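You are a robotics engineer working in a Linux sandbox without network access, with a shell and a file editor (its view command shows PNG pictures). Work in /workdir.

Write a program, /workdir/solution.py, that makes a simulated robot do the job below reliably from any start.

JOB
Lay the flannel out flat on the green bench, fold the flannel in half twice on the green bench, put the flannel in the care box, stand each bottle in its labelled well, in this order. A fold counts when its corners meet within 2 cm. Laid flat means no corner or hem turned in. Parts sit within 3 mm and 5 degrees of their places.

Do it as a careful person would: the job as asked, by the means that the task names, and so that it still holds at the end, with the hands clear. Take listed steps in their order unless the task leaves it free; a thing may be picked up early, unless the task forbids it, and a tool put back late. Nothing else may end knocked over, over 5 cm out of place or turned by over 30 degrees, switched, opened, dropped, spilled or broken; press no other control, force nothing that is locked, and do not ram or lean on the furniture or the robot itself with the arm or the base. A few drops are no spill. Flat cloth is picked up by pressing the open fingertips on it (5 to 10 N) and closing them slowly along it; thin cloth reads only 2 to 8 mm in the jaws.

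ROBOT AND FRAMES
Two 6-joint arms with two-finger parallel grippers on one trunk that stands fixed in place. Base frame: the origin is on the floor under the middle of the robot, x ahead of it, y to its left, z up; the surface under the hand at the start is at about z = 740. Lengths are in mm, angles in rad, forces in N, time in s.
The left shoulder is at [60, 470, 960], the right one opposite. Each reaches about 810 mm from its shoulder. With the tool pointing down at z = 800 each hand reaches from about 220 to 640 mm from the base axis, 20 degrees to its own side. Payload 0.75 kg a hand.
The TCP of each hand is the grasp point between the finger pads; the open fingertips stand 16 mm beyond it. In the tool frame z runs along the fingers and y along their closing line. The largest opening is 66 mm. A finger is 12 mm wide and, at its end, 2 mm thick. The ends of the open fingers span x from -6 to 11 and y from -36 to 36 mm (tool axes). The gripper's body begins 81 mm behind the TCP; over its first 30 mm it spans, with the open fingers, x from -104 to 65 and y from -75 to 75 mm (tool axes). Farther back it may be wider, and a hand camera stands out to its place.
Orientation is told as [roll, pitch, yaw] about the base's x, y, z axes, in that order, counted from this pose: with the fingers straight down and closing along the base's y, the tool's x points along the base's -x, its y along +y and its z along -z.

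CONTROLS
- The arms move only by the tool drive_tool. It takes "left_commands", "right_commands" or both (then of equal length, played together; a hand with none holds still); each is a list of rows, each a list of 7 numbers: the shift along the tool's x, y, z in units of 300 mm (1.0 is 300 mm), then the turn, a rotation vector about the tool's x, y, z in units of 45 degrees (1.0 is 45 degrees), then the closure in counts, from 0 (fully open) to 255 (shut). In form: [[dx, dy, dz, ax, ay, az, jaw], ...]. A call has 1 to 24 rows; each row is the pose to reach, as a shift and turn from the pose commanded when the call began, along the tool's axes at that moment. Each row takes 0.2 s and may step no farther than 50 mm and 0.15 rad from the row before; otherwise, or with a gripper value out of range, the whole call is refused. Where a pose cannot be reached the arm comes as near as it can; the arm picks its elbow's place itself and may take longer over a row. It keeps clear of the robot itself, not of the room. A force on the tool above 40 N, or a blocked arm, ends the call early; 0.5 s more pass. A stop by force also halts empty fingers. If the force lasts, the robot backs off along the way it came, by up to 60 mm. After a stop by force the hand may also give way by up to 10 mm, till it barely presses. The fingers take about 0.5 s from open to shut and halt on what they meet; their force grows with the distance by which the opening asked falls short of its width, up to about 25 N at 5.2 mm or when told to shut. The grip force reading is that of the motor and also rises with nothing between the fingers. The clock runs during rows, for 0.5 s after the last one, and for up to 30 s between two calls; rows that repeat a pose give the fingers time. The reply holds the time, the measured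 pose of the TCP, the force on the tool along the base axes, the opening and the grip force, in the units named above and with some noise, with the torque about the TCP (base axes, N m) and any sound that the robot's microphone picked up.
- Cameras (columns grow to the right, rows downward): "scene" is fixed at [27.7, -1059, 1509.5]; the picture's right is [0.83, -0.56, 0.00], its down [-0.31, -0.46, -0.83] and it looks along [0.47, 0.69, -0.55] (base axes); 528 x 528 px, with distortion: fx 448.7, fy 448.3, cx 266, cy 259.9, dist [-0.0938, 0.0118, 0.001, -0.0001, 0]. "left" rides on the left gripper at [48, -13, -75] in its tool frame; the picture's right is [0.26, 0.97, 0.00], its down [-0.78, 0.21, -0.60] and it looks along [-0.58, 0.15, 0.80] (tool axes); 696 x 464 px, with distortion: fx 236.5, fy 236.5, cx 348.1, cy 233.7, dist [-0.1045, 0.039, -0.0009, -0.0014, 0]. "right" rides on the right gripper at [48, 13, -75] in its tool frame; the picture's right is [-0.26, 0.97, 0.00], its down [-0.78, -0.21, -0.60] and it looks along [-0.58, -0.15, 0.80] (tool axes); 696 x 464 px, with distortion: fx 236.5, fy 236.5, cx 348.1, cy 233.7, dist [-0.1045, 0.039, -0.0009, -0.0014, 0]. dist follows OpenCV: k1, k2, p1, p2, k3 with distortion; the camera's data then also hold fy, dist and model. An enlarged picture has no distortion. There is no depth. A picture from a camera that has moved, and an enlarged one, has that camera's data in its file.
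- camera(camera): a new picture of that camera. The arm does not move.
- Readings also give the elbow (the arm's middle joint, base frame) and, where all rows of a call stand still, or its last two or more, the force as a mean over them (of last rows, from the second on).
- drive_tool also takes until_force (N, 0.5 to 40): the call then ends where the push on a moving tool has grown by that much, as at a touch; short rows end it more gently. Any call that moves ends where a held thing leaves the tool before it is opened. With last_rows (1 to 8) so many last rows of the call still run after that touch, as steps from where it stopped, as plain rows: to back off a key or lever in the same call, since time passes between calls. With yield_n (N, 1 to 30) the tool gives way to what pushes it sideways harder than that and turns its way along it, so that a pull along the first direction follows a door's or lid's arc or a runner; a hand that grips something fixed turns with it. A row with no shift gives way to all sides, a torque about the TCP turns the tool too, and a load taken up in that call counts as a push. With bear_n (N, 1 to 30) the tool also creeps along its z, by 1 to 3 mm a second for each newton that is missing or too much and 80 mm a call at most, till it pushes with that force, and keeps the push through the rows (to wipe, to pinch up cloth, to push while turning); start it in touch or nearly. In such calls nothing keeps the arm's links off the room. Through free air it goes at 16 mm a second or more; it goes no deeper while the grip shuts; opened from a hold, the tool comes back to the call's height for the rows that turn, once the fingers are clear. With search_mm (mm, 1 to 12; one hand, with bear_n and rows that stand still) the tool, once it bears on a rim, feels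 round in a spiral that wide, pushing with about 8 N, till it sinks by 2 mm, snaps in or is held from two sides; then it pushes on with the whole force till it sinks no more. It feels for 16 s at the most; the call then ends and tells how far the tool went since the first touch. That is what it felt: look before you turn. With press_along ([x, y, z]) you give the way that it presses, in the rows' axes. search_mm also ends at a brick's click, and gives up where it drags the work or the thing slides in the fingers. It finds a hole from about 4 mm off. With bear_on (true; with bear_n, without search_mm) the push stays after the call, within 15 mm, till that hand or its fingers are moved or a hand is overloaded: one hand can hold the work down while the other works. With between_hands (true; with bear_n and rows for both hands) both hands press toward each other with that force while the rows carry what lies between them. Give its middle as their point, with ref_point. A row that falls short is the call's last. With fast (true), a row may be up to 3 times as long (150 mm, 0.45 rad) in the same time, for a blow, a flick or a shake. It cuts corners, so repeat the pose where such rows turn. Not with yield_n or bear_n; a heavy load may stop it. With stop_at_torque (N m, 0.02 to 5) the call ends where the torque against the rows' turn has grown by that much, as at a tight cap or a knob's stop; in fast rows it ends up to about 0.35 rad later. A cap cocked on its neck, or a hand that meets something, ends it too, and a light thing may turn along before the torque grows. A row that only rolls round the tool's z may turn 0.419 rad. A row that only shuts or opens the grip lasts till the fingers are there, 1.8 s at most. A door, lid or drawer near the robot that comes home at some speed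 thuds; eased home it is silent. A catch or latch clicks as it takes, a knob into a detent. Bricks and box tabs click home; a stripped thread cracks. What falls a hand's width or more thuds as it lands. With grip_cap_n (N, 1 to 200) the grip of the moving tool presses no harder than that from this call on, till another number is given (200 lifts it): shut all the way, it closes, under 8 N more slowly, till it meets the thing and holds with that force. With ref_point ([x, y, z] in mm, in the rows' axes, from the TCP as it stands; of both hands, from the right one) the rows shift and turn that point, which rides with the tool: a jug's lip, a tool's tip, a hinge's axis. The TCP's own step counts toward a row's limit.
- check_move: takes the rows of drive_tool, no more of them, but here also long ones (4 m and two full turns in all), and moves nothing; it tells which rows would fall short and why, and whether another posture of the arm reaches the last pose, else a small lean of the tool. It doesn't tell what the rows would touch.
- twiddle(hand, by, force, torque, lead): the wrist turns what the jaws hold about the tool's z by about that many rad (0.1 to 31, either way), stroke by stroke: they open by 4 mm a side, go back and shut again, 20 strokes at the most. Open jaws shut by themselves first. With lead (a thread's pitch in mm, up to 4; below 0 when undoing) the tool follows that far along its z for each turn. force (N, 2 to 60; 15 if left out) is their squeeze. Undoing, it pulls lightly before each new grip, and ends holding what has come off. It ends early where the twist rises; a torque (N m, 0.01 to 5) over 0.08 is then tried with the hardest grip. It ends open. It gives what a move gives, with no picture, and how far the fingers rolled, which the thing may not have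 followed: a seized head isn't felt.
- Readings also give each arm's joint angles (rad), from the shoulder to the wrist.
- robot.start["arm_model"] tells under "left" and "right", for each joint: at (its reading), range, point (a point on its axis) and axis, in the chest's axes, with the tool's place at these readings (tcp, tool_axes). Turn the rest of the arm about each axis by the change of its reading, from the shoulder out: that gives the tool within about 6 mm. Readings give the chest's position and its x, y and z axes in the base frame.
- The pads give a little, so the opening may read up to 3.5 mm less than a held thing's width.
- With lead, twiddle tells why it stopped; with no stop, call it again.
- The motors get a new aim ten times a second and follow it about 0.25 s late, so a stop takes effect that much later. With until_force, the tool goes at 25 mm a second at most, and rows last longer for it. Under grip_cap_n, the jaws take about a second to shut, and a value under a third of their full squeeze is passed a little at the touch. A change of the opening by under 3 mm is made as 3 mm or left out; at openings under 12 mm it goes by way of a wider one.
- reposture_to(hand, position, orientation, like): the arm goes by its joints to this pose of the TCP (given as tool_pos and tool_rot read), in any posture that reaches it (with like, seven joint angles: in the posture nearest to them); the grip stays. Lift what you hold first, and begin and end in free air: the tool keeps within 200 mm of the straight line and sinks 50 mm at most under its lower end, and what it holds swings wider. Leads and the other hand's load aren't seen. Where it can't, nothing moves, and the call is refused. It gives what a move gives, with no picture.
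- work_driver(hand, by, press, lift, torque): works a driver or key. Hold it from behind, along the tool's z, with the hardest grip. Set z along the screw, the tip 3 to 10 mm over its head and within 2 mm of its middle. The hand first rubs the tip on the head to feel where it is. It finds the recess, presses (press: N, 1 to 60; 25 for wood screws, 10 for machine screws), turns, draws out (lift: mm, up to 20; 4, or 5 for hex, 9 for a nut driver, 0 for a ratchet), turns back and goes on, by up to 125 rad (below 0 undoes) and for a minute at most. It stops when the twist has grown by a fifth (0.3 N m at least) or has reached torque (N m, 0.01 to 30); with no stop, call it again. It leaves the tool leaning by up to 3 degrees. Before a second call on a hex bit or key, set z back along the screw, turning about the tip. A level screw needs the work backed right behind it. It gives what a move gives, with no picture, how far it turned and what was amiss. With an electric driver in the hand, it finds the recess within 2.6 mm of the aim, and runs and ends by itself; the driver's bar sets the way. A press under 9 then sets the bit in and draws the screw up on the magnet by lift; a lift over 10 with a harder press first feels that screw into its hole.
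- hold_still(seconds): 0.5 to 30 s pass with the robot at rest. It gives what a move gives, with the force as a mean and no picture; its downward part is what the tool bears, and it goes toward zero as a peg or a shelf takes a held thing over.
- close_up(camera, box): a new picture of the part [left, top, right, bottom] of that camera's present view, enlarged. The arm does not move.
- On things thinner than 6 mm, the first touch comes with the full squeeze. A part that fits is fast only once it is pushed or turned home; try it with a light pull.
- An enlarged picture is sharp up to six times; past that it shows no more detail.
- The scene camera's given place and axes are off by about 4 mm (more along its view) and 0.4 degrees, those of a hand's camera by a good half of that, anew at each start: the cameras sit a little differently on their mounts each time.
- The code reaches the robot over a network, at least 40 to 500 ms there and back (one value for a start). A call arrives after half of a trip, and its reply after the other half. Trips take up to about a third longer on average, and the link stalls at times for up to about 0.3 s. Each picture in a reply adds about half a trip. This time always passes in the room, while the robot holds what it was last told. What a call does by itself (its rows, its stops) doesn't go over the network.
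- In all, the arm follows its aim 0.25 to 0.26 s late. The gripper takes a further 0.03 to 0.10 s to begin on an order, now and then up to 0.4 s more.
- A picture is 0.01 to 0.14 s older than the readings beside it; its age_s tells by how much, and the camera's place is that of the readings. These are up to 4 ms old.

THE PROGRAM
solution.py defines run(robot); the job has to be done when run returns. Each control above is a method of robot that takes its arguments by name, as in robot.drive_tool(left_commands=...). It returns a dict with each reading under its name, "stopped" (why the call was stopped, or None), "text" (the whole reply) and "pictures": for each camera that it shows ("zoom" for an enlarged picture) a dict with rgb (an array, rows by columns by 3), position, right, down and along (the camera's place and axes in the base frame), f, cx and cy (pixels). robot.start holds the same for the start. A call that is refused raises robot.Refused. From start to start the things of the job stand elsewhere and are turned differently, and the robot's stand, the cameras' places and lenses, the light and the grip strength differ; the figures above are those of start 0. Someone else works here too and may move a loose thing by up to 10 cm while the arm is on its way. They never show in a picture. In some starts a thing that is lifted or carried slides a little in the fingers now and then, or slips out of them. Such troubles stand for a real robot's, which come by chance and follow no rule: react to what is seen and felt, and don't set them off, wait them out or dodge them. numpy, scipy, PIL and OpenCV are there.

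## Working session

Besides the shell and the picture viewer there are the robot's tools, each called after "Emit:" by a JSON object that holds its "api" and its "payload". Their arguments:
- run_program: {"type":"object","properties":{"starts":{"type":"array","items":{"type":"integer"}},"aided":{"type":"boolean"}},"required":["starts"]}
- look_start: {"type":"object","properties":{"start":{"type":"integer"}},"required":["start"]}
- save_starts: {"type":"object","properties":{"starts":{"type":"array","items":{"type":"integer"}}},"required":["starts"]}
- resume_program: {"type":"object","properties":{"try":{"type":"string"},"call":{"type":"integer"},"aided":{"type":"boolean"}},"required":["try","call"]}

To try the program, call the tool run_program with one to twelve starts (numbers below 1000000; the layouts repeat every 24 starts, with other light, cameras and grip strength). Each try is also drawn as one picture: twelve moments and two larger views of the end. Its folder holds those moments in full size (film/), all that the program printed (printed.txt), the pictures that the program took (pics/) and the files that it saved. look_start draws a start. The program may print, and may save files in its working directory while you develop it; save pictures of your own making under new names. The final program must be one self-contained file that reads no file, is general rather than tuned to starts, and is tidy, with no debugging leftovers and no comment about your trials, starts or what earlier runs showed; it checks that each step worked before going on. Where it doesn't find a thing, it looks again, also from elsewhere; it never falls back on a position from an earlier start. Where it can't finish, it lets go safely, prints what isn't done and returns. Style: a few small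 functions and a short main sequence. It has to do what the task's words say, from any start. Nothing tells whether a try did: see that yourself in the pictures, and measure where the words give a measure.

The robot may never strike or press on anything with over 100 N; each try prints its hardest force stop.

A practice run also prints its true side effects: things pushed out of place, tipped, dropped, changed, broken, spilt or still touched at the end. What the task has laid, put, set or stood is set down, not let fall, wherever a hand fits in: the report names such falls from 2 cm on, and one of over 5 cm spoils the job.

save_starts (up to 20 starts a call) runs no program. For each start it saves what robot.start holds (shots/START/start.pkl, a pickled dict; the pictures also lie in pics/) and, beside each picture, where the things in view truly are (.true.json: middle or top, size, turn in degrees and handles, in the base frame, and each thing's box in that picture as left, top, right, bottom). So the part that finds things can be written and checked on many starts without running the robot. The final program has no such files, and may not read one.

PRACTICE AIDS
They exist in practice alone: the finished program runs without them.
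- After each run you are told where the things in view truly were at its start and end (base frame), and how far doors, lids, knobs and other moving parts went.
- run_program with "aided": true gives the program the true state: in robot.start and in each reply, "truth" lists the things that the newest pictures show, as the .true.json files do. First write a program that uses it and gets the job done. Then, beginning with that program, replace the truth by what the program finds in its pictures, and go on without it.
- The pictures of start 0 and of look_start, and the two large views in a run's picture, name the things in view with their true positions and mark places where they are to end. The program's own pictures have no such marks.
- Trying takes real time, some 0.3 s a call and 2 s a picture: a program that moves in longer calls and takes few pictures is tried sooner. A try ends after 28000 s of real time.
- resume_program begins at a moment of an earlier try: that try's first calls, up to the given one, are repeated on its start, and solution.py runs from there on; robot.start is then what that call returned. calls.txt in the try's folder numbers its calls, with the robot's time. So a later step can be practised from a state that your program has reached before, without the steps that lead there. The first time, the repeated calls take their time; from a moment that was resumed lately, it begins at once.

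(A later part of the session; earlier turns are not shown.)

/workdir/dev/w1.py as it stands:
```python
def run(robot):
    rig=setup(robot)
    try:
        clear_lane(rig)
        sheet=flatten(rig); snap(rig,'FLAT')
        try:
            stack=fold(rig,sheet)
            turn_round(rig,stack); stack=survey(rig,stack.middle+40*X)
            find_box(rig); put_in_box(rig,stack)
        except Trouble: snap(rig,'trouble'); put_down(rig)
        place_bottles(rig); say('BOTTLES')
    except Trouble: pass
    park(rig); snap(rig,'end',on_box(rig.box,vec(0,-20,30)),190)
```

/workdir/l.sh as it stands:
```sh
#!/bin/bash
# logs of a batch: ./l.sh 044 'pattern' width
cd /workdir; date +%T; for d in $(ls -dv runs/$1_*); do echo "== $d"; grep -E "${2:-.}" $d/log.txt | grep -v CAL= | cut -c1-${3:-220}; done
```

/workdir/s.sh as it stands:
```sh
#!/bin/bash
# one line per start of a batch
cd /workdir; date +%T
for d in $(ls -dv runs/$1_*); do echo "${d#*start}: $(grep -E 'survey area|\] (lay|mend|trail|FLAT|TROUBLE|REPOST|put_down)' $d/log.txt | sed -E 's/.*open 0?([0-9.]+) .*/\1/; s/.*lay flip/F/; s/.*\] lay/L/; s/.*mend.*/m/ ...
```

Emit:
{"api": "run_program", "payload": {"starts": [24,25,26,28,31,33,36,37,40,41,42,44], "aided": true}}

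```text
start 24: the program ran to its end; ended at 726 s after 451 calls; force stops 0; side effects: none; picture: runs/067_start24/film.png
truly, at the start (base frame, mm): flannel middle [448.0, 121.0, 763.0], its own corners [[504.0, 111.0, 741.0], [465.0, 24.0, 741.0], [409.0, 71.0, 741.0], [458.0, 191.0, 766.0]], 17% lying open; green bench top [498.0, -180.0, 740.0], turned -90.0 degrees; care box top [368.0, -444.0, 744.0], turned -90.0 degrees; polish bottle middle [713.0, -410.0, 791.0], turned 87.0 degrees; oil bottle middle [665.0, -357.0, 785.0], turned 58.0 degrees; saddle middle [458.0, -980.0, 747.0], turned -91.0 degrees; care box middle [368.0, -470.0, 756.0], turned -90.0 degrees; saddle middle [508.0, -980.0, 747.0], turned -87.0 degrees; tailpiece middle [473.0, -1035.0, 747.0], turned -92.0 degrees
truly, at the end (base frame, mm): flannel middle [370.0, -457.0, 748.0], its own corners [[297.0, -384.0, 753.0], [302.0, -382.0, 747.0], [301.0, -382.0, 745.0], [293.0, -392.0, 752.0]], 26% lying open; green bench top [498.0, -180.0, 740.0], turned -90.0 degrees; care box top [371.0, -446.0, 744.0], turned -89.0 degrees; polish bottle middle [322.0, -578.0, 795.0], turned 56.0 degrees; oil bottle middle [431.0, -576.0, 789.0], turned 32.0 degrees; blue lead middle [299.0, 550.0, 743.0]; blue plug middle [416.0, 490.0, 747.0], turned -90.0 degrees; blue plug middle [416.0, 610.0, 747.0], turned -90.0 degrees; white plug middle [410.0, 659.0, 746.0], turned -90.0 degrees; care box middle [372.0, -472.0, 756.0], turned -89.0 degrees

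start 25: the program ran to its end; ended at 474 s after 338 calls; force stops 1, the hardest at 40 N; side effects: none; picture: runs/067_start25/film.png
truly, at the start (base frame, mm): flannel middle [423.0, 139.0, 761.0], its own corners [[462.0, 102.0, 741.0], [398.0, 39.0, 748.0], [372.0, 92.0, 751.0], [474.0, 277.0, 744.0]], 28% lying open; green bench top [498.0, -80.0, 740.0], turned -90.0 degrees; care box top [368.0, -344.0, 744.0], turned -90.0 degrees; polish bottle middle [543.0, -327.0, 791.0], turned -174.0 degrees; oil bottle middle [656.0, -238.0, 785.0], turned -60.0 degrees; care box middle [368.0, -370.0, 756.0], turned -90.0 degrees
truly, at the end (base frame, mm): flannel middle [370.0, 41.0, 743.0], its own corners [[438.0, 189.0, 742.0], [448.0, -104.0, 742.0], [441.0, -103.0, 741.0], [434.0, 192.0, 741.0]], 51% lying open; green bench top [498.0, -80.0, 740.0], turned -90.0 degrees; care box top [351.0, -318.0, 744.0], turned -89.0 degrees; polish bottle middle [303.0, -450.0, 795.0], turned 174.0 degrees; oil bottle middle [412.0, -447.0, 789.0], turned -78.0 degrees; blue lead middle [299.0, 650.0, 743.0]; care box middle [351.0, -344.0, 756.0], turned -89.0 degrees; blue plug middle [416.0, 590.0, 747.0], turned -90.0 degrees

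start 26: the program ran to its end; ended at 464 s after 320 calls; force stops 0; side effects: none; picture: runs/067_start26/film.png
truly, at the start (base frame, mm): flannel middle [394.0, 102.0, 763.0], its own corners [[455.0, 103.0, 741.0], [478.0, 40.0, 763.0], [357.0, 38.0, 741.0], [364.0, 232.0, 741.0]], 24% lying open; green bench top [498.0, -130.0, 740.0], turned -90.0 degrees; care box top [368.0, -394.0, 744.0], turned -90.0 degrees; polish bottle middle [616.0, -368.0, 791.0], turned 53.0 degrees; oil bottle middle [696.0, -484.0, 785.0], turned -8.0 degrees; saddle middle [408.0, -930.0, 747.0], turned -95.0 degrees; saddle middle [458.0, -930.0, 747.0], turned -91.0 degrees; saddle middle [508.0, -930.0, 747.0], turned -87.0 degrees; tailpiece middle [473.0, -985.0, 747.0], turned -92.0 degrees; care box middle [368.0, -420.0, 756.0], turned -90.0 degrees; saddle middle [558.0, -930.0, 747.0], turned -83.0 degrees; bridge bar middle [473.0, -1045.0, 745.0], turned -88.0 degrees
truly, at the end (base frame, mm): flannel middle [364.0, -402.0, 748.0], its own corners [[297.0, -329.0, 746.0], [296.0, -327.0, 753.0], [293.0, -325.0, 756.0], [293.0, -335.0, 756.0]], 27% lying open; green bench top [498.0, -130.0, 740.0], turned -90.0 degrees; care box top [369.0, -394.0, 744.0], turned -90.0 degrees; polish bottle middle [318.0, -525.0, 795.0], turned 30.0 degrees; oil bottle middle [428.0, -526.0, 789.0], turned -20.0 degrees; care box middle [369.0, -420.0, 756.0], turned -90.0 degrees

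start 28: the program ran to its end; ended at 766 s after 408 calls; force stops 1, the hardest at 40 N; side effects: none; picture: runs/067_start28/film.png
truly, at the start (base frame, mm): flannel middle [460.0, 199.0, 765.0], its own corners [[501.0, 184.0, 741.0], [438.0, 103.0, 741.0], [414.0, 166.0, 742.0], [473.0, 348.0, 742.0]], 24% lying open; green bench top [498.0, -80.0, 740.0], turned -90.0 degrees; care box top [368.0, -344.0, 744.0], turned -90.0 degrees; polish bottle middle [630.0, -526.0, 791.0], turned 46.0 degrees; oil bottle middle [573.0, -292.0, 785.0], turned -140.0 degrees; care box middle [368.0, -370.0, 756.0], turned -90.0 degrees
truly, at the end (base frame, mm): flannel middle [531.0, -2.0, 743.0], its own corners [[395.0, 155.0, 747.0], [597.0, 124.0, 742.0], [613.0, -133.0, 742.0], [422.0, -146.0, 770.0]], 83% lying open; green bench top [498.0, -80.0, 740.0], turned -90.0 degrees; care box top [369.0, -344.0, 744.0], turned -90.0 degrees; polish bottle middle [317.0, -476.0, 795.0], turned 53.0 degrees; oil bottle middle [428.0, -475.0, 789.0], turned -163.0 degrees; blue plug middle [416.0, 590.0, 747.0], turned -90.0 degrees; blue lead middle [299.0, 650.0, 743.0]; care box middle [369.0, -370.0, 756.0], turned -90.0 degrees; blue plug middle [416.0, 710.0, 747.0], turned -90.0 degrees; white plug middle [409.0, 759.0, 746.0], turned -90.0 degrees

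start 31: the program ran to its end; ended at 708 s after 405 calls; force stops 0; side effects: none; picture: runs/067_start31/film.png
truly, at the start (base frame, mm): flannel middle [424.0, 238.0, 760.0], its own corners [[485.0, 242.0, 741.0], [520.0, 173.0, 759.0], [385.0, 178.0, 748.0], [404.0, 365.0, 741.0]], 26% lying open; green bench top [548.0, 20.0, 740.0], turned -90.0 degrees; care box top [418.0, -244.0, 744.0], turned -90.0 degrees; polish bottle middle [605.0, -277.0, 791.0], turned -21.0 degrees; oil bottle middle [603.0, -184.0, 785.0], turned -55.0 degrees; saddle middle [458.0, -780.0, 747.0], turned -95.0 degrees; height wheel middle [413.0, -845.0, 744.0], turned -90.0 degrees; saddle middle [508.0, -780.0, 747.0], turned -91.0 degrees; tailpiece middle [523.0, -835.0, 747.0], turned -92.0 degrees; saddle middle [558.0, -780.0, 747.0], turned -87.0 degrees; bridge bar middle [523.0, -895.0, 745.0], turned -88.0 degrees; saddle middle [608.0, -780.0, 747.0], turned -83.0 degrees
truly, at the end (base frame, mm): flannel middle [384.0, 39.0, 753.0], its own corners [[320.0, 180.0, 744.0], [360.0, 82.0, 741.0], [364.0, -146.0, 769.0], [371.0, 15.0, 741.0]], 30% lying open; green bench top [548.0, 20.0, 740.0], turned -90.0 degrees; care box top [422.0, -259.0, 744.0], turned -87.0 degrees; polish bottle middle [377.0, -393.0, 795.0], turned -26.0 degrees; oil bottle middle [488.0, -387.0, 789.0], turned -71.0 degrees; care box middle [423.0, -285.0, 756.0], turned -87.0 degrees; blue plug middle [466.0, 690.0, 747.0], turned -90.0 degrees; blue lead middle [349.0, 750.0, 743.0]

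start 33: the program ran to its end; ended at 768 s after 381 calls; force stops 0; side effects: none; picture: runs/067_start33/film.png
truly, at the start (base frame, mm): flannel middle [495.0, 362.0, 763.0], its own corners [[532.0, 371.0, 741.0], [522.0, 273.0, 741.0], [460.0, 315.0, 741.0], [453.0, 494.0, 742.0]], 25% lying open; green bench top [598.0, 20.0, 740.0], turned -90.0 degrees; care box top [468.0, -244.0, 744.0], turned -90.0 degrees; polish bottle middle [709.0, -232.0, 791.0], turned 159.0 degrees; oil bottle middle [734.0, -336.0, 785.0], turned 10.0 degrees; saddle middle [508.0, -780.0, 747.0], turned -95.0 degrees; height wheel middle [463.0, -845.0, 744.0], turned -90.0 degrees; saddle middle [558.0, -780.0, 747.0], turned -91.0 degrees; tailpiece middle [573.0, -835.0, 747.0], turned -92.0 degrees; saddle middle [608.0, -780.0, 747.0], turned -87.0 degrees; bridge bar middle [573.0, -895.0, 745.0], turned -88.0 degrees; saddle middle [658.0, -780.0, 747.0], turned -83.0 degrees
truly, at the end (base frame, mm): flannel middle [343.0, 81.0, 739.0], its own corners [[480.0, -47.0, 771.0], [277.0, 9.0, 710.0], [268.0, 280.0, 717.0], [267.0, 28.0, 674.0]], 36% lying open; green bench top [598.0, 20.0, 740.0], turned -90.0 degrees; polish bottle middle [571.0, -448.0, 791.0], turned -167.0 degrees; oil bottle middle [734.0, -336.0, 785.0], turned 10.0 degrees

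start 36: the program ran to its end; ended at 852 s after 441 calls; force stops 0; side effects: none; picture: runs/067_start36/film.png
truly, at the start (base frame, mm): flannel middle [478.0, 189.0, 765.0], its own corners [[521.0, 176.0, 741.0], [460.0, 90.0, 741.0], [436.0, 146.0, 742.0], [483.0, 332.0, 741.0]], 24% lying open; green bench top [498.0, -80.0, 740.0], turned -90.0 degrees; care box top [368.0, -344.0, 744.0], turned -90.0 degrees; polish bottle middle [622.0, -233.0, 791.0], turned 86.0 degrees; oil bottle middle [704.0, -268.0, 785.0], turned 151.0 degrees; saddle middle [408.0, -880.0, 747.0], turned -95.0 degrees; height wheel middle [363.0, -945.0, 744.0], turned -90.0 degrees; saddle middle [458.0, -880.0, 747.0], turned -91.0 degrees; saddle middle [508.0, -880.0, 747.0], turned -87.0 degrees; tailpiece middle [473.0, -935.0, 747.0], turned -92.0 degrees; saddle middle [558.0, -880.0, 747.0], turned -83.0 degrees; bridge bar middle [473.0, -995.0, 745.0], turned -88.0 degrees; wooden thumb rest middle [578.0, -965.0, 748.0], turned -90.0 degrees; care box middle [368.0, -370.0, 756.0], turned -90.0 degrees
truly, at the end (base frame, mm): flannel middle [560.0, -12.0, 746.0], its own corners [[601.0, -169.0, 758.0], [498.0, -93.0, 741.0], [530.0, 192.0, 741.0], [507.0, 30.0, 743.0]], 49% lying open; green bench top [498.0, -80.0, 740.0], turned -90.0 degrees; care box top [370.0, -345.0, 744.0], turned -90.0 degrees; polish bottle middle [319.0, -476.0, 795.0], turned 61.0 degrees; oil bottle middle [429.0, -475.0, 789.0], turned 167.0 degrees; blue plug middle [416.0, 590.0, 747.0], turned -90.0 degrees; blue lead middle [299.0, 650.0, 743.0]; care box middle [370.0, -371.0, 756.0], turned -90.0 degrees; blue plug middle [416.0, 710.0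, 747.0], turned -90.0 degrees; white plug middle [410.0, 759.0, 746.0], turned -90.0 degrees

start 37: the program ran to its end; ended at 501 s after 315 calls; force stops 1, the hardest at 40 N; side effects: none; picture: runs/067_start37/film.png
truly, at the start (base frame, mm): flannel middle [464.0, 234.0, 765.0], its own corners [[506.0, 218.0, 741.0], [471.0, 122.0, 749.0], [418.0, 205.0, 741.0], [458.0, 384.0, 756.0]], 23% lying open; green bench top [498.0, -80.0, 740.0], turned -90.0 degrees; care box top [368.0, -344.0, 744.0], turned -90.0 degrees; polish bottle middle [613.0, -206.0, 791.0], turned -37.0 degrees; oil bottle middle [668.0, -443.0, 785.0], turned -127.0 degrees; care box middle [368.0, -370.0, 756.0], turned -90.0 degrees
truly, at the end (base frame, mm): flannel middle [372.0, 45.0, 742.0], its own corners [[454.0, -108.0, 742.0], [450.0, -107.0, 741.0], [423.0, 209.0, 741.0], [429.0, 201.0, 744.0]], 51% lying open; green bench top [498.0, -80.0, 740.0], turned -90.0 degrees; care box top [369.0, -347.0, 744.0], turned -89.0 degrees; polish bottle middle [318.0, -479.0, 795.0], turned -65.0 degrees; oil bottle middle [429.0, -477.0, 789.0], turned -130.0 degrees; blue plug middle [416.0, 590.0, 747.0], turned -90.0 degrees; blue lead middle [299.0, 650.0, 743.0]; care box middle [369.0, -373.0, 756.0], turned -89.0 degrees; blue plug middle [416.0, 710.0, 747.0], turned -90.0 degrees

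start 40: the program ran to its end; ended at 1100 s after 601 calls; force stops 0; side effects: none; picture: runs/067_start40/film.png
truly, at the start (base frame, mm): flannel middle [432.0, 366.0, 761.0], its own corners [[471.0, 359.0, 741.0], [432.0, 270.0, 745.0], [371.0, 322.0, 747.0], [386.0, 498.0, 741.0]], 23% lying open; green bench top [498.0, 20.0, 740.0], turned -90.0 degrees; care box top [368.0, -244.0, 744.0], turned -90.0 degrees; polish bottle middle [532.0, -155.0, 791.0], turned -52.0 degrees; oil bottle middle [616.0, -323.0, 785.0], turned 44.0 degrees; saddle middle [408.0, -780.0, 747.0], turned -95.0 degrees; saddle middle [458.0, -780.0, 747.0], turned -91.0 degrees; height wheel middle [363.0, -845.0, 744.0], turned -90.0 degrees; saddle middle [508.0, -780.0, 747.0], turned -87.0 degrees; tailpiece middle [473.0, -835.0, 747.0], turned -92.0 degrees; saddle middle [558.0, -780.0, 747.0], turned -83.0 degrees; bridge bar middle [473.0, -895.0, 745.0], turned -88.0 degrees; wooden thumb rest middle [578.0, -865.0, 748.0], turned -90.0 degrees; black knurled knob middle [633.0, -840.0, 749.0], turned -90.0 degrees
truly, at the end (base frame, mm): flannel middle [367.0, -250.0, 751.0], its own corners [[293.0, -168.0, 757.0], [291.0, -182.0, 758.0], [305.0, -179.0, 745.0], [298.0, -187.0, 746.0]], 27% lying open; green bench top [498.0, 20.0, 740.0], turned -90.0 degrees; care box top [373.0, -242.0, 744.0], turned -89.0 degrees; polish bottle middle [518.0, -459.0, 758.0], turned -96.0 degrees; oil bottle middle [433.0, -372.0, 789.0], turned 45.0 degrees; care box middle [373.0, -268.0, 756.0], turned -89.0 degrees; blue plug middle [416.0, 690.0, 747.0], turned -90.0 degrees; blue lead middle [299.0, 750.0, 743.0]

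start 41: the program ran to its end; ended at 947 s after 541 calls; force stops 0; side effects: none; picture: runs/067_start41/film.png
truly, at the start (base frame, mm): flannel middle [385.0, 196.0, 764.0], its own corners [[425.0, 187.0, 741.0], [365.0, 105.0, 741.0], [322.0, 176.0, 741.0], [371.0, 345.0, 755.0]], 22% lying open; green bench top [498.0, -80.0, 740.0], turned -90.0 degrees; care box top [368.0, -344.0, 744.0], turned -90.0 degrees; polish bottle middle [663.0, -259.0, 791.0], turned -25.0 degrees; oil bottle middle [545.0, -346.0, 785.0], turned -8.0 degrees; saddle middle [408.0, -880.0, 747.0], turned -95.0 degrees; height wheel middle [363.0, -945.0, 744.0], turned -90.0 degrees; saddle middle [458.0, -880.0, 747.0], turned -91.0 degrees; saddle middle [508.0, -880.0, 747.0], turned -87.0 degrees; tailpiece middle [473.0, -935.0, 747.0], turned -92.0 degrees; saddle middle [558.0, -880.0, 747.0], turned -83.0 degrees; bridge bar middle [473.0, -995.0, 745.0], turned -88.0 degrees
truly, at the end (base frame, mm): flannel middle [374.0, -352.0, 748.0], its own corners [[302.0, -290.0, 762.0], [300.0, -282.0, 754.0], [302.0, -280.0, 751.0], [301.0, -279.0, 749.0]], 26% lying open; green bench top [498.0, -80.0, 740.0], turned -90.0 degrees; care box top [375.0, -343.0, 744.0], turned -89.0 degrees; polish bottle middle [327.0, -475.0, 795.0], turned -45.0 degrees; oil bottle middle [524.0, -449.0, 769.0], turned -28.0 degrees; blue lead middle [299.0, 650.0, 743.0]; care box middle [376.0, -369.0, 756.0], turned -89.0 degrees; blue plug middle [416.0, 590.0, 747.0], turned -90.0 degrees

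start 42: the program ran to its end; ended at 922 s after 552 calls; force stops 0; side effects: none; picture: runs/067_start42/film.png
truly, at the start (base frame, mm): flannel middle [461.0, 294.0, 762.0], its own corners [[525.0, 290.0, 741.0], [500.0, 189.0, 743.0], [392.0, 263.0, 745.0], [476.0, 431.0, 741.0]], 25% lying open; green bench top [598.0, 20.0, 740.0], turned -90.0 degrees; care box top [468.0, -244.0, 744.0], turned -90.0 degrees; polish bottle middle [680.0, -195.0, 791.0], turned -58.0 degrees; oil bottle middle [502.0, -76.0, 785.0], turned -84.0 degrees; saddle middle [508.0, -780.0, 747.0], turned -95.0 degrees; height wheel middle [463.0, -845.0, 744.0], turned -90.0 degrees; saddle middle [558.0, -780.0, 747.0], turned -91.0 degrees; tailpiece middle [573.0, -835.0, 747.0], turned -92.0 degrees; saddle middle [608.0, -780.0, 747.0], turned -87.0 degrees; bridge bar middle [573.0, -895.0, 745.0], turned -88.0 degrees; saddle middle [658.0, -780.0, 747.0], turned -83.0 degrees; wooden thumb rest middle [678.0, -865.0, 748.0], turned -90.0 degrees
truly, at the end (base frame, mm): flannel middle [451.0, 157.0, 747.0], its own corners [[425.0, 244.0, 741.0], [438.0, 199.0, 746.0], [444.0, 241.0, 751.0], [389.0, 78.0, 741.0]], 30% lying open; green bench top [598.0, 20.0, 740.0], turned -90.0 degrees; care box top [472.0, -243.0, 744.0], turned -91.0 degrees; polish bottle middle [418.0, -374.0, 795.0], turned -86.0 degrees; oil bottle middle [529.0, -375.0, 789.0], turned -113.0 degrees; blue lead middle [399.0, 750.0, 743.0]; care box middle [472.0, -269.0, 756.0], turned -91.0 degrees; blue plug middle [516.0, 690.0, 747.0], turned -90.0 degrees

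start 44: the program ran to its end; ended at 599 s after 335 calls; force stops 0; side effects: none; picture: runs/067_start44/film.png
truly, at the start (base frame, mm): flannel middle [374.0, 155.0, 759.0], its own corners [[452.0, 127.0, 741.0], [392.0, 50.0, 742.0], [314.0, 143.0, 741.0], [475.0, 264.0, 748.0]], 30% lying open; green bench top [498.0, -80.0, 740.0], turned -90.0 degrees; care box top [368.0, -344.0, 744.0], turned -90.0 degrees; polish bottle middle [747.0, -301.0, 791.0], turned -159.0 degrees; oil bottle middle [559.0, -325.0, 785.0], turned -60.0 degrees; care box middle [368.0, -370.0, 756.0], turned -90.0 degrees
truly, at the end (base frame, mm): flannel middle [367.0, -357.0, 749.0], its own corners [[299.0, -279.0, 752.0], [295.0, -285.0, 746.0], [298.0, -285.0, 745.0], [294.0, -292.0, 755.0]], 26% lying open; green bench top [498.0, -80.0, 740.0], turned -90.0 degrees; care box top [370.0, -344.0, 744.0], turned -90.0 degrees; polish bottle middle [320.0, -475.0, 795.0], turned -123.0 degrees; oil bottle middle [430.0, -474.0, 789.0], turned -77.0 degrees; blue lead middle [299.0, 650.0, 743.0]; care box middle [370.0, -370.0, 756.0], turned -90.0 degrees; blue plug middle [416.0, 590.0, 747.0], turned -90.0 degrees
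```

```bash
cd /workdir; ./s.sh 067; ./l.sh 067 '\] (FLAT|fold1|end_taken|fold2|turned|boxed|clamp|TROUBLE|BOTTLES|STOP .*(force|block))' 400 | sed -E 's/ t=[0-9]* r=[0-9]*//; s/\[\[.*\]\] //' | cut -c1-110
```

```text
19:03:33
24: .17 L .56 L .98 m .97 L .96 L .96 m m .97 L .96 L .99 .99 .26 .27 
25: .28 L .51 L .99 .99 ! p ! 
26: .24 L .52 L .98 m .98 .98 .26 .26 
28: .24 t .37 L .67 L .82 L ! p .82 L .81 L .94 m .95 L .97 m .96 F .83 .83 ! p 
31: .26 t .28 L .73 t .39 L .52 t .5 L .92 L .96 m m .96 t .35 m .35 .35 ! p 
33: .25 t .39 L .4 t .27 t .42 t ! p .41 t .52 L .49 L .47 L .44 ! p .44 .44 .44 ! p ! ! 
36: .24 t .44 L .93 L .95 t .43 .43 L .61 L .6 L .44 t .38 L .5 .5 ! p 
37: .23 t .37 L .55 L .93 L .98 .98 ! p 
40: .23 t .43 L .52 L .47 L .8 L .79 L .78 L .79 L .95 L .95 L .95 .95 .27 .27 ! ! 
41: .22 t .42 L .78 L .83 L .86 L .93 m .96 F .85 m .84 L .93 L .94 .94 .26 .26 ! ! 
42: .25 t .37 L .74 L .71 L .77 L .95 m m m .95 L .97 m .96 F .87 .87 .87 .33 .31 ! p ! 
44: .3 L .51 L .99 .99 .26 .26 
19:03:33
== runs/067_start24
[259] FLAT open 0.99 top 749.0 [290, 293, 309, 312, 425, 427]
[277] fold1 open 0.48 top 781.0 [4, 8, 291, 294, 294, 297]
[287] clamp right 1.9
[295] clamp left 2.3
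[298] end_taken open 0.49 top 776.0 [8, 30, 273, 275, 282, 284]
[309] fold2 open 0.26 top 757.0 [3, 4, 6, 9, 11, 13]
[322] turned open 0.27 top 755.0 [3, 5, 6, 9, 10, 12]
[337] clamp right 3.4
[344] boxed open 0.27 top 765.0 [3, 8, 9, 9, 14, 14]
[449] BOTTLES
== runs/067_start25
[158] FLAT open 0.99 top 751.0 [292, 292, 303, 312, 415, 433]
[178] fold1 open 0.48 top 780.0 [6, 7, 292, 294, 297, 299]
[190] clamp right 2.2
[198] STOP stopped in row 6 (left hand): the force on the tool passed its limit at 40 N (the readings are from
[198] TROUBLE stopped in row 6 (left hand): the force on the tool passed its limit at 40 N (the readings are f
[253] TROUBLE the well for the oil bottle is not to be seen
[336] BOTTLES
== runs/067_start26
[133] FLAT open 0.98 top 756.0 [269, 291, 306, 314, 411, 424]
[150] fold1 open 0.49 top 776.0 [10, 16, 312, 314, 315, 316]
[162] clamp right 2.1
[171] clamp left 2.1
[174] end_taken open 0.48 top 777.0 [7, 16, 283, 286, 287, 289]
[185] fold2 open 0.26 top 758.0 [3, 7, 8, 9, 10, 13]
[198] turned open 0.26 top 758.0 [3, 7, 9, 9, 10, 14]
[214] clamp right 3.8
[220] boxed open 0.27 top 761.0 [5, 7, 10, 11, 11, 13]
[318] BOTTLES
== runs/067_start28
[179] TROUBLE stopped in row 4 (right hand): the held thing left the tool; the commanded pose is now the measu
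[326] FLAT open 0.83 top 770.0 [193, 204, 257, 303, 323, 361]
[332] STOP stopped in row 14 (left hand): the force on the tool passed its limit at 40 N (the readings are fro
[332] TROUBLE stopped in row 14 (left hand): the force on the tool passed its limit at 40 N (the readings are 
[406] BOTTLES
== runs/067_start31
[296] FLAT open 0.35 top 779.0 [40, 127, 155, 234, 237, 344]
[311] fold1 open 0.3 top 798.0 [68, 115, 165, 182, 231, 340]
[323] TROUBLE the fingers have missed a layer of the flannel
[403] BOTTLES
== runs/067_start33
[177] TROUBLE stopped in row 11 (left hand): the held thing left the tool; the commanded pose is now the measu
[298] TROUBLE the flannel is no longer where it was
[309] FLAT open 0.44 top 774.0 [39, 239, 267, 275, 283, 383]
[340] TROUBLE a move was refused: row 1 steps farther than a row can; nothing moved
[370] TROUBLE the well for the polish bottle is not to be seen
[378] TROUBLE the care box is not to be seen
== runs/067_start36
[354] FLAT open 0.5 top 772.0 [123, 137, 165, 223, 289, 371]
[362] TROUBLE the fingers do not get hold of the side hems
[439] BOTTLES
== runs/067_start37
[205] FLAT open 0.98 top 749.0 [286, 296, 307, 315, 419, 432]
[220] fold1 open 0.49 top 779.0 [5, 11, 309, 311, 319, 321]
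[232] clamp right 1.9
[239] STOP stopped in row 6 (left hand): the force on the tool passed its limit at 40 N (the readings are from
[239] TROUBLE stopped in row 6 (left hand): the force on the tool passed its limit at 40 N (the readings are f
[313] BOTTLES
== runs/067_start40
[360] FLAT open 0.95 top 755.0 [276, 291, 303, 312, 409, 427]
[376] fold1 open 0.47 top 775.0 [9, 9, 306, 310, 315, 319]
[388] clamp right 8.0
[400] clamp left 2.8
[403] end_taken open 0.45 top 782.0 [9, 10, 268, 268, 274, 275]
[418] fold2 open 0.27 top 761.0 [9, 11, 13, 14, 20, 24]
[429] turned open 0.27 top 758.0 [9, 12, 15, 16, 21, 25]
[449] clamp right 5.9
[455] boxed open 0.27 top 776.0 [11, 14, 14, 19, 20, 23]
[518] TROUBLE the polish bottle does not go into its well
[599] TROUBLE not every bottle is seen standing in its well
== runs/067_start41
[302] FLAT open 0.94 top 761.0 [256, 281, 283, 310, 380, 418]
[323] fold1 open 0.45 top 780.0 [9, 21, 305, 309, 313, 317]
[335] clamp right 2.0
[349] clamp left 2.5
[352] end_taken open 0.47 top 778.0 [9, 30, 259, 266, 276, 283]
[367] fold2 open 0.26 top 758.0 [4, 6, 8, 12, 13, 15]
[382] turned open 0.26 top 757.0 [4, 6, 10, 11, 12, 13]
[402] clamp right 3.8
[408] boxed open 0.26 top 763.0 [2, 3, 5, 11, 14, 16]
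[508] TROUBLE the oil bottle does not go into its well
[539] TROUBLE not every bottle is seen standing in its well
== runs/067_start42
[307] FLAT open 0.87 top 774.0 [229, 232, 252, 310, 347, 376]
[322] fold1 open 0.55 top 775.0 [43, 72, 273, 276, 305, 311]
[334] clamp right 2.1
[345] clamp left 1.8
[348] end_taken open 0.52 top 793.0 [43, 101, 260, 266, 297, 298]
[360] fold2 open 0.33 top 775.0 [24, 42, 46, 111, 143, 149]
[374] turned open 0.31 top 775.0 [22, 43, 47, 131, 171, 173]
[397] TROUBLE the fingers have missed a layer of the flannel
[499] TROUBLE the polish bottle does not go into its well
[550] BOTTLES
== runs/067_start44
[158] FLAT open 0.99 top 750.0 [293, 295, 307, 312, 425, 429]
[178] fold1 open 0.48 top 776.0 [5, 5, 295, 296, 297, 298]
[190] clamp right 2.3
[203] clamp left 2.2
[206] end_taken open 0.49 top 782.0 [5, 9, 276, 276, 282, 283]
[217] fold2 open 0.26 top 776.0 [6, 10, 11, 12, 13, 14]
[233] turned open 0.26 top 777.0 [5, 11, 11, 13, 13, 14]
[248] clamp right 3.8
[254] boxed open 0.26 top 778.0 [3, 10, 10, 11, 12, 14]
[333] BOTTLES
```

```bash
cd /workdir; ls; wc -l src/*.py dev/w1.py; cat b.sh x.sh r.sh s.sh l.sh
```

```text
__pycache__
b.sh
dev
l.sh
pics
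r.sh
runs
s.sh
shots
solution.py
src
start0
x.sh
  245 src/bottles.py
  426 src/cloth.py
  518 src/core.py
  123 src/dbg.py
  164 src/fold.py
   13 dev/w1.py
 1489 total
#!/bin/bash
cd /workdir; cat src/core.py $(for f in "${@:1:$#-1}"; do echo src/$f.py; done) src/dbg.py dev/${@: -1}.py > solution.py; python3 -m py_compile solution.py
#!/bin/bash
# ./x.sh eN calibration-run
cd /workdir; (cat dev/gl.py dev/$1.py; python3 dev/cal.py runs/$2) > dev/x.py; ./b.sh $(cat dev/parts) x
#!/bin/bash
# show newest run's log and make its montage
cd /workdir; d=$(ls -d runs/* | tail -1); date +%T; echo $d; grep -v -E 'CAL=|fit ' $d/log.txt | cut -c1-${3:-230}; python3 dev/mv.py "$d/v*.jpg" ${1:-4} ${2:-0.7}
#!/bin/bash
# one line per start of a batch
cd /workdir; date +%T
for d in $(ls -dv runs/$1_*); do echo "${d#*start}: $(grep -E 'survey area|\] (lay|mend|trail|FLAT|TROUBLE|REPOST|put_down)' $d/log.txt | sed -E 's/.*open 0?([0-9.]+) .*/\1/; s/.*lay flip/F/; s/.*\] lay/L/; s/.*mend.*/m/; s/.*trail.*/t/; s/.*FLAT/FLAT/; s/.*TROUBLE.*/!/; s/.*REPOST.*/R/; s/.*put_down.*/p/' | tr '\n' ' ')"; done
#!/bin/bash
# logs of a batch: ./l.sh 044 'pattern' width
cd /workdir; date +%T; for d in $(ls -dv runs/$1_*); do echo "== $d"; grep -E "${2:-.}" $d/log.txt | grep -v CAL= | cut -c1-${3:-220}; done
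```

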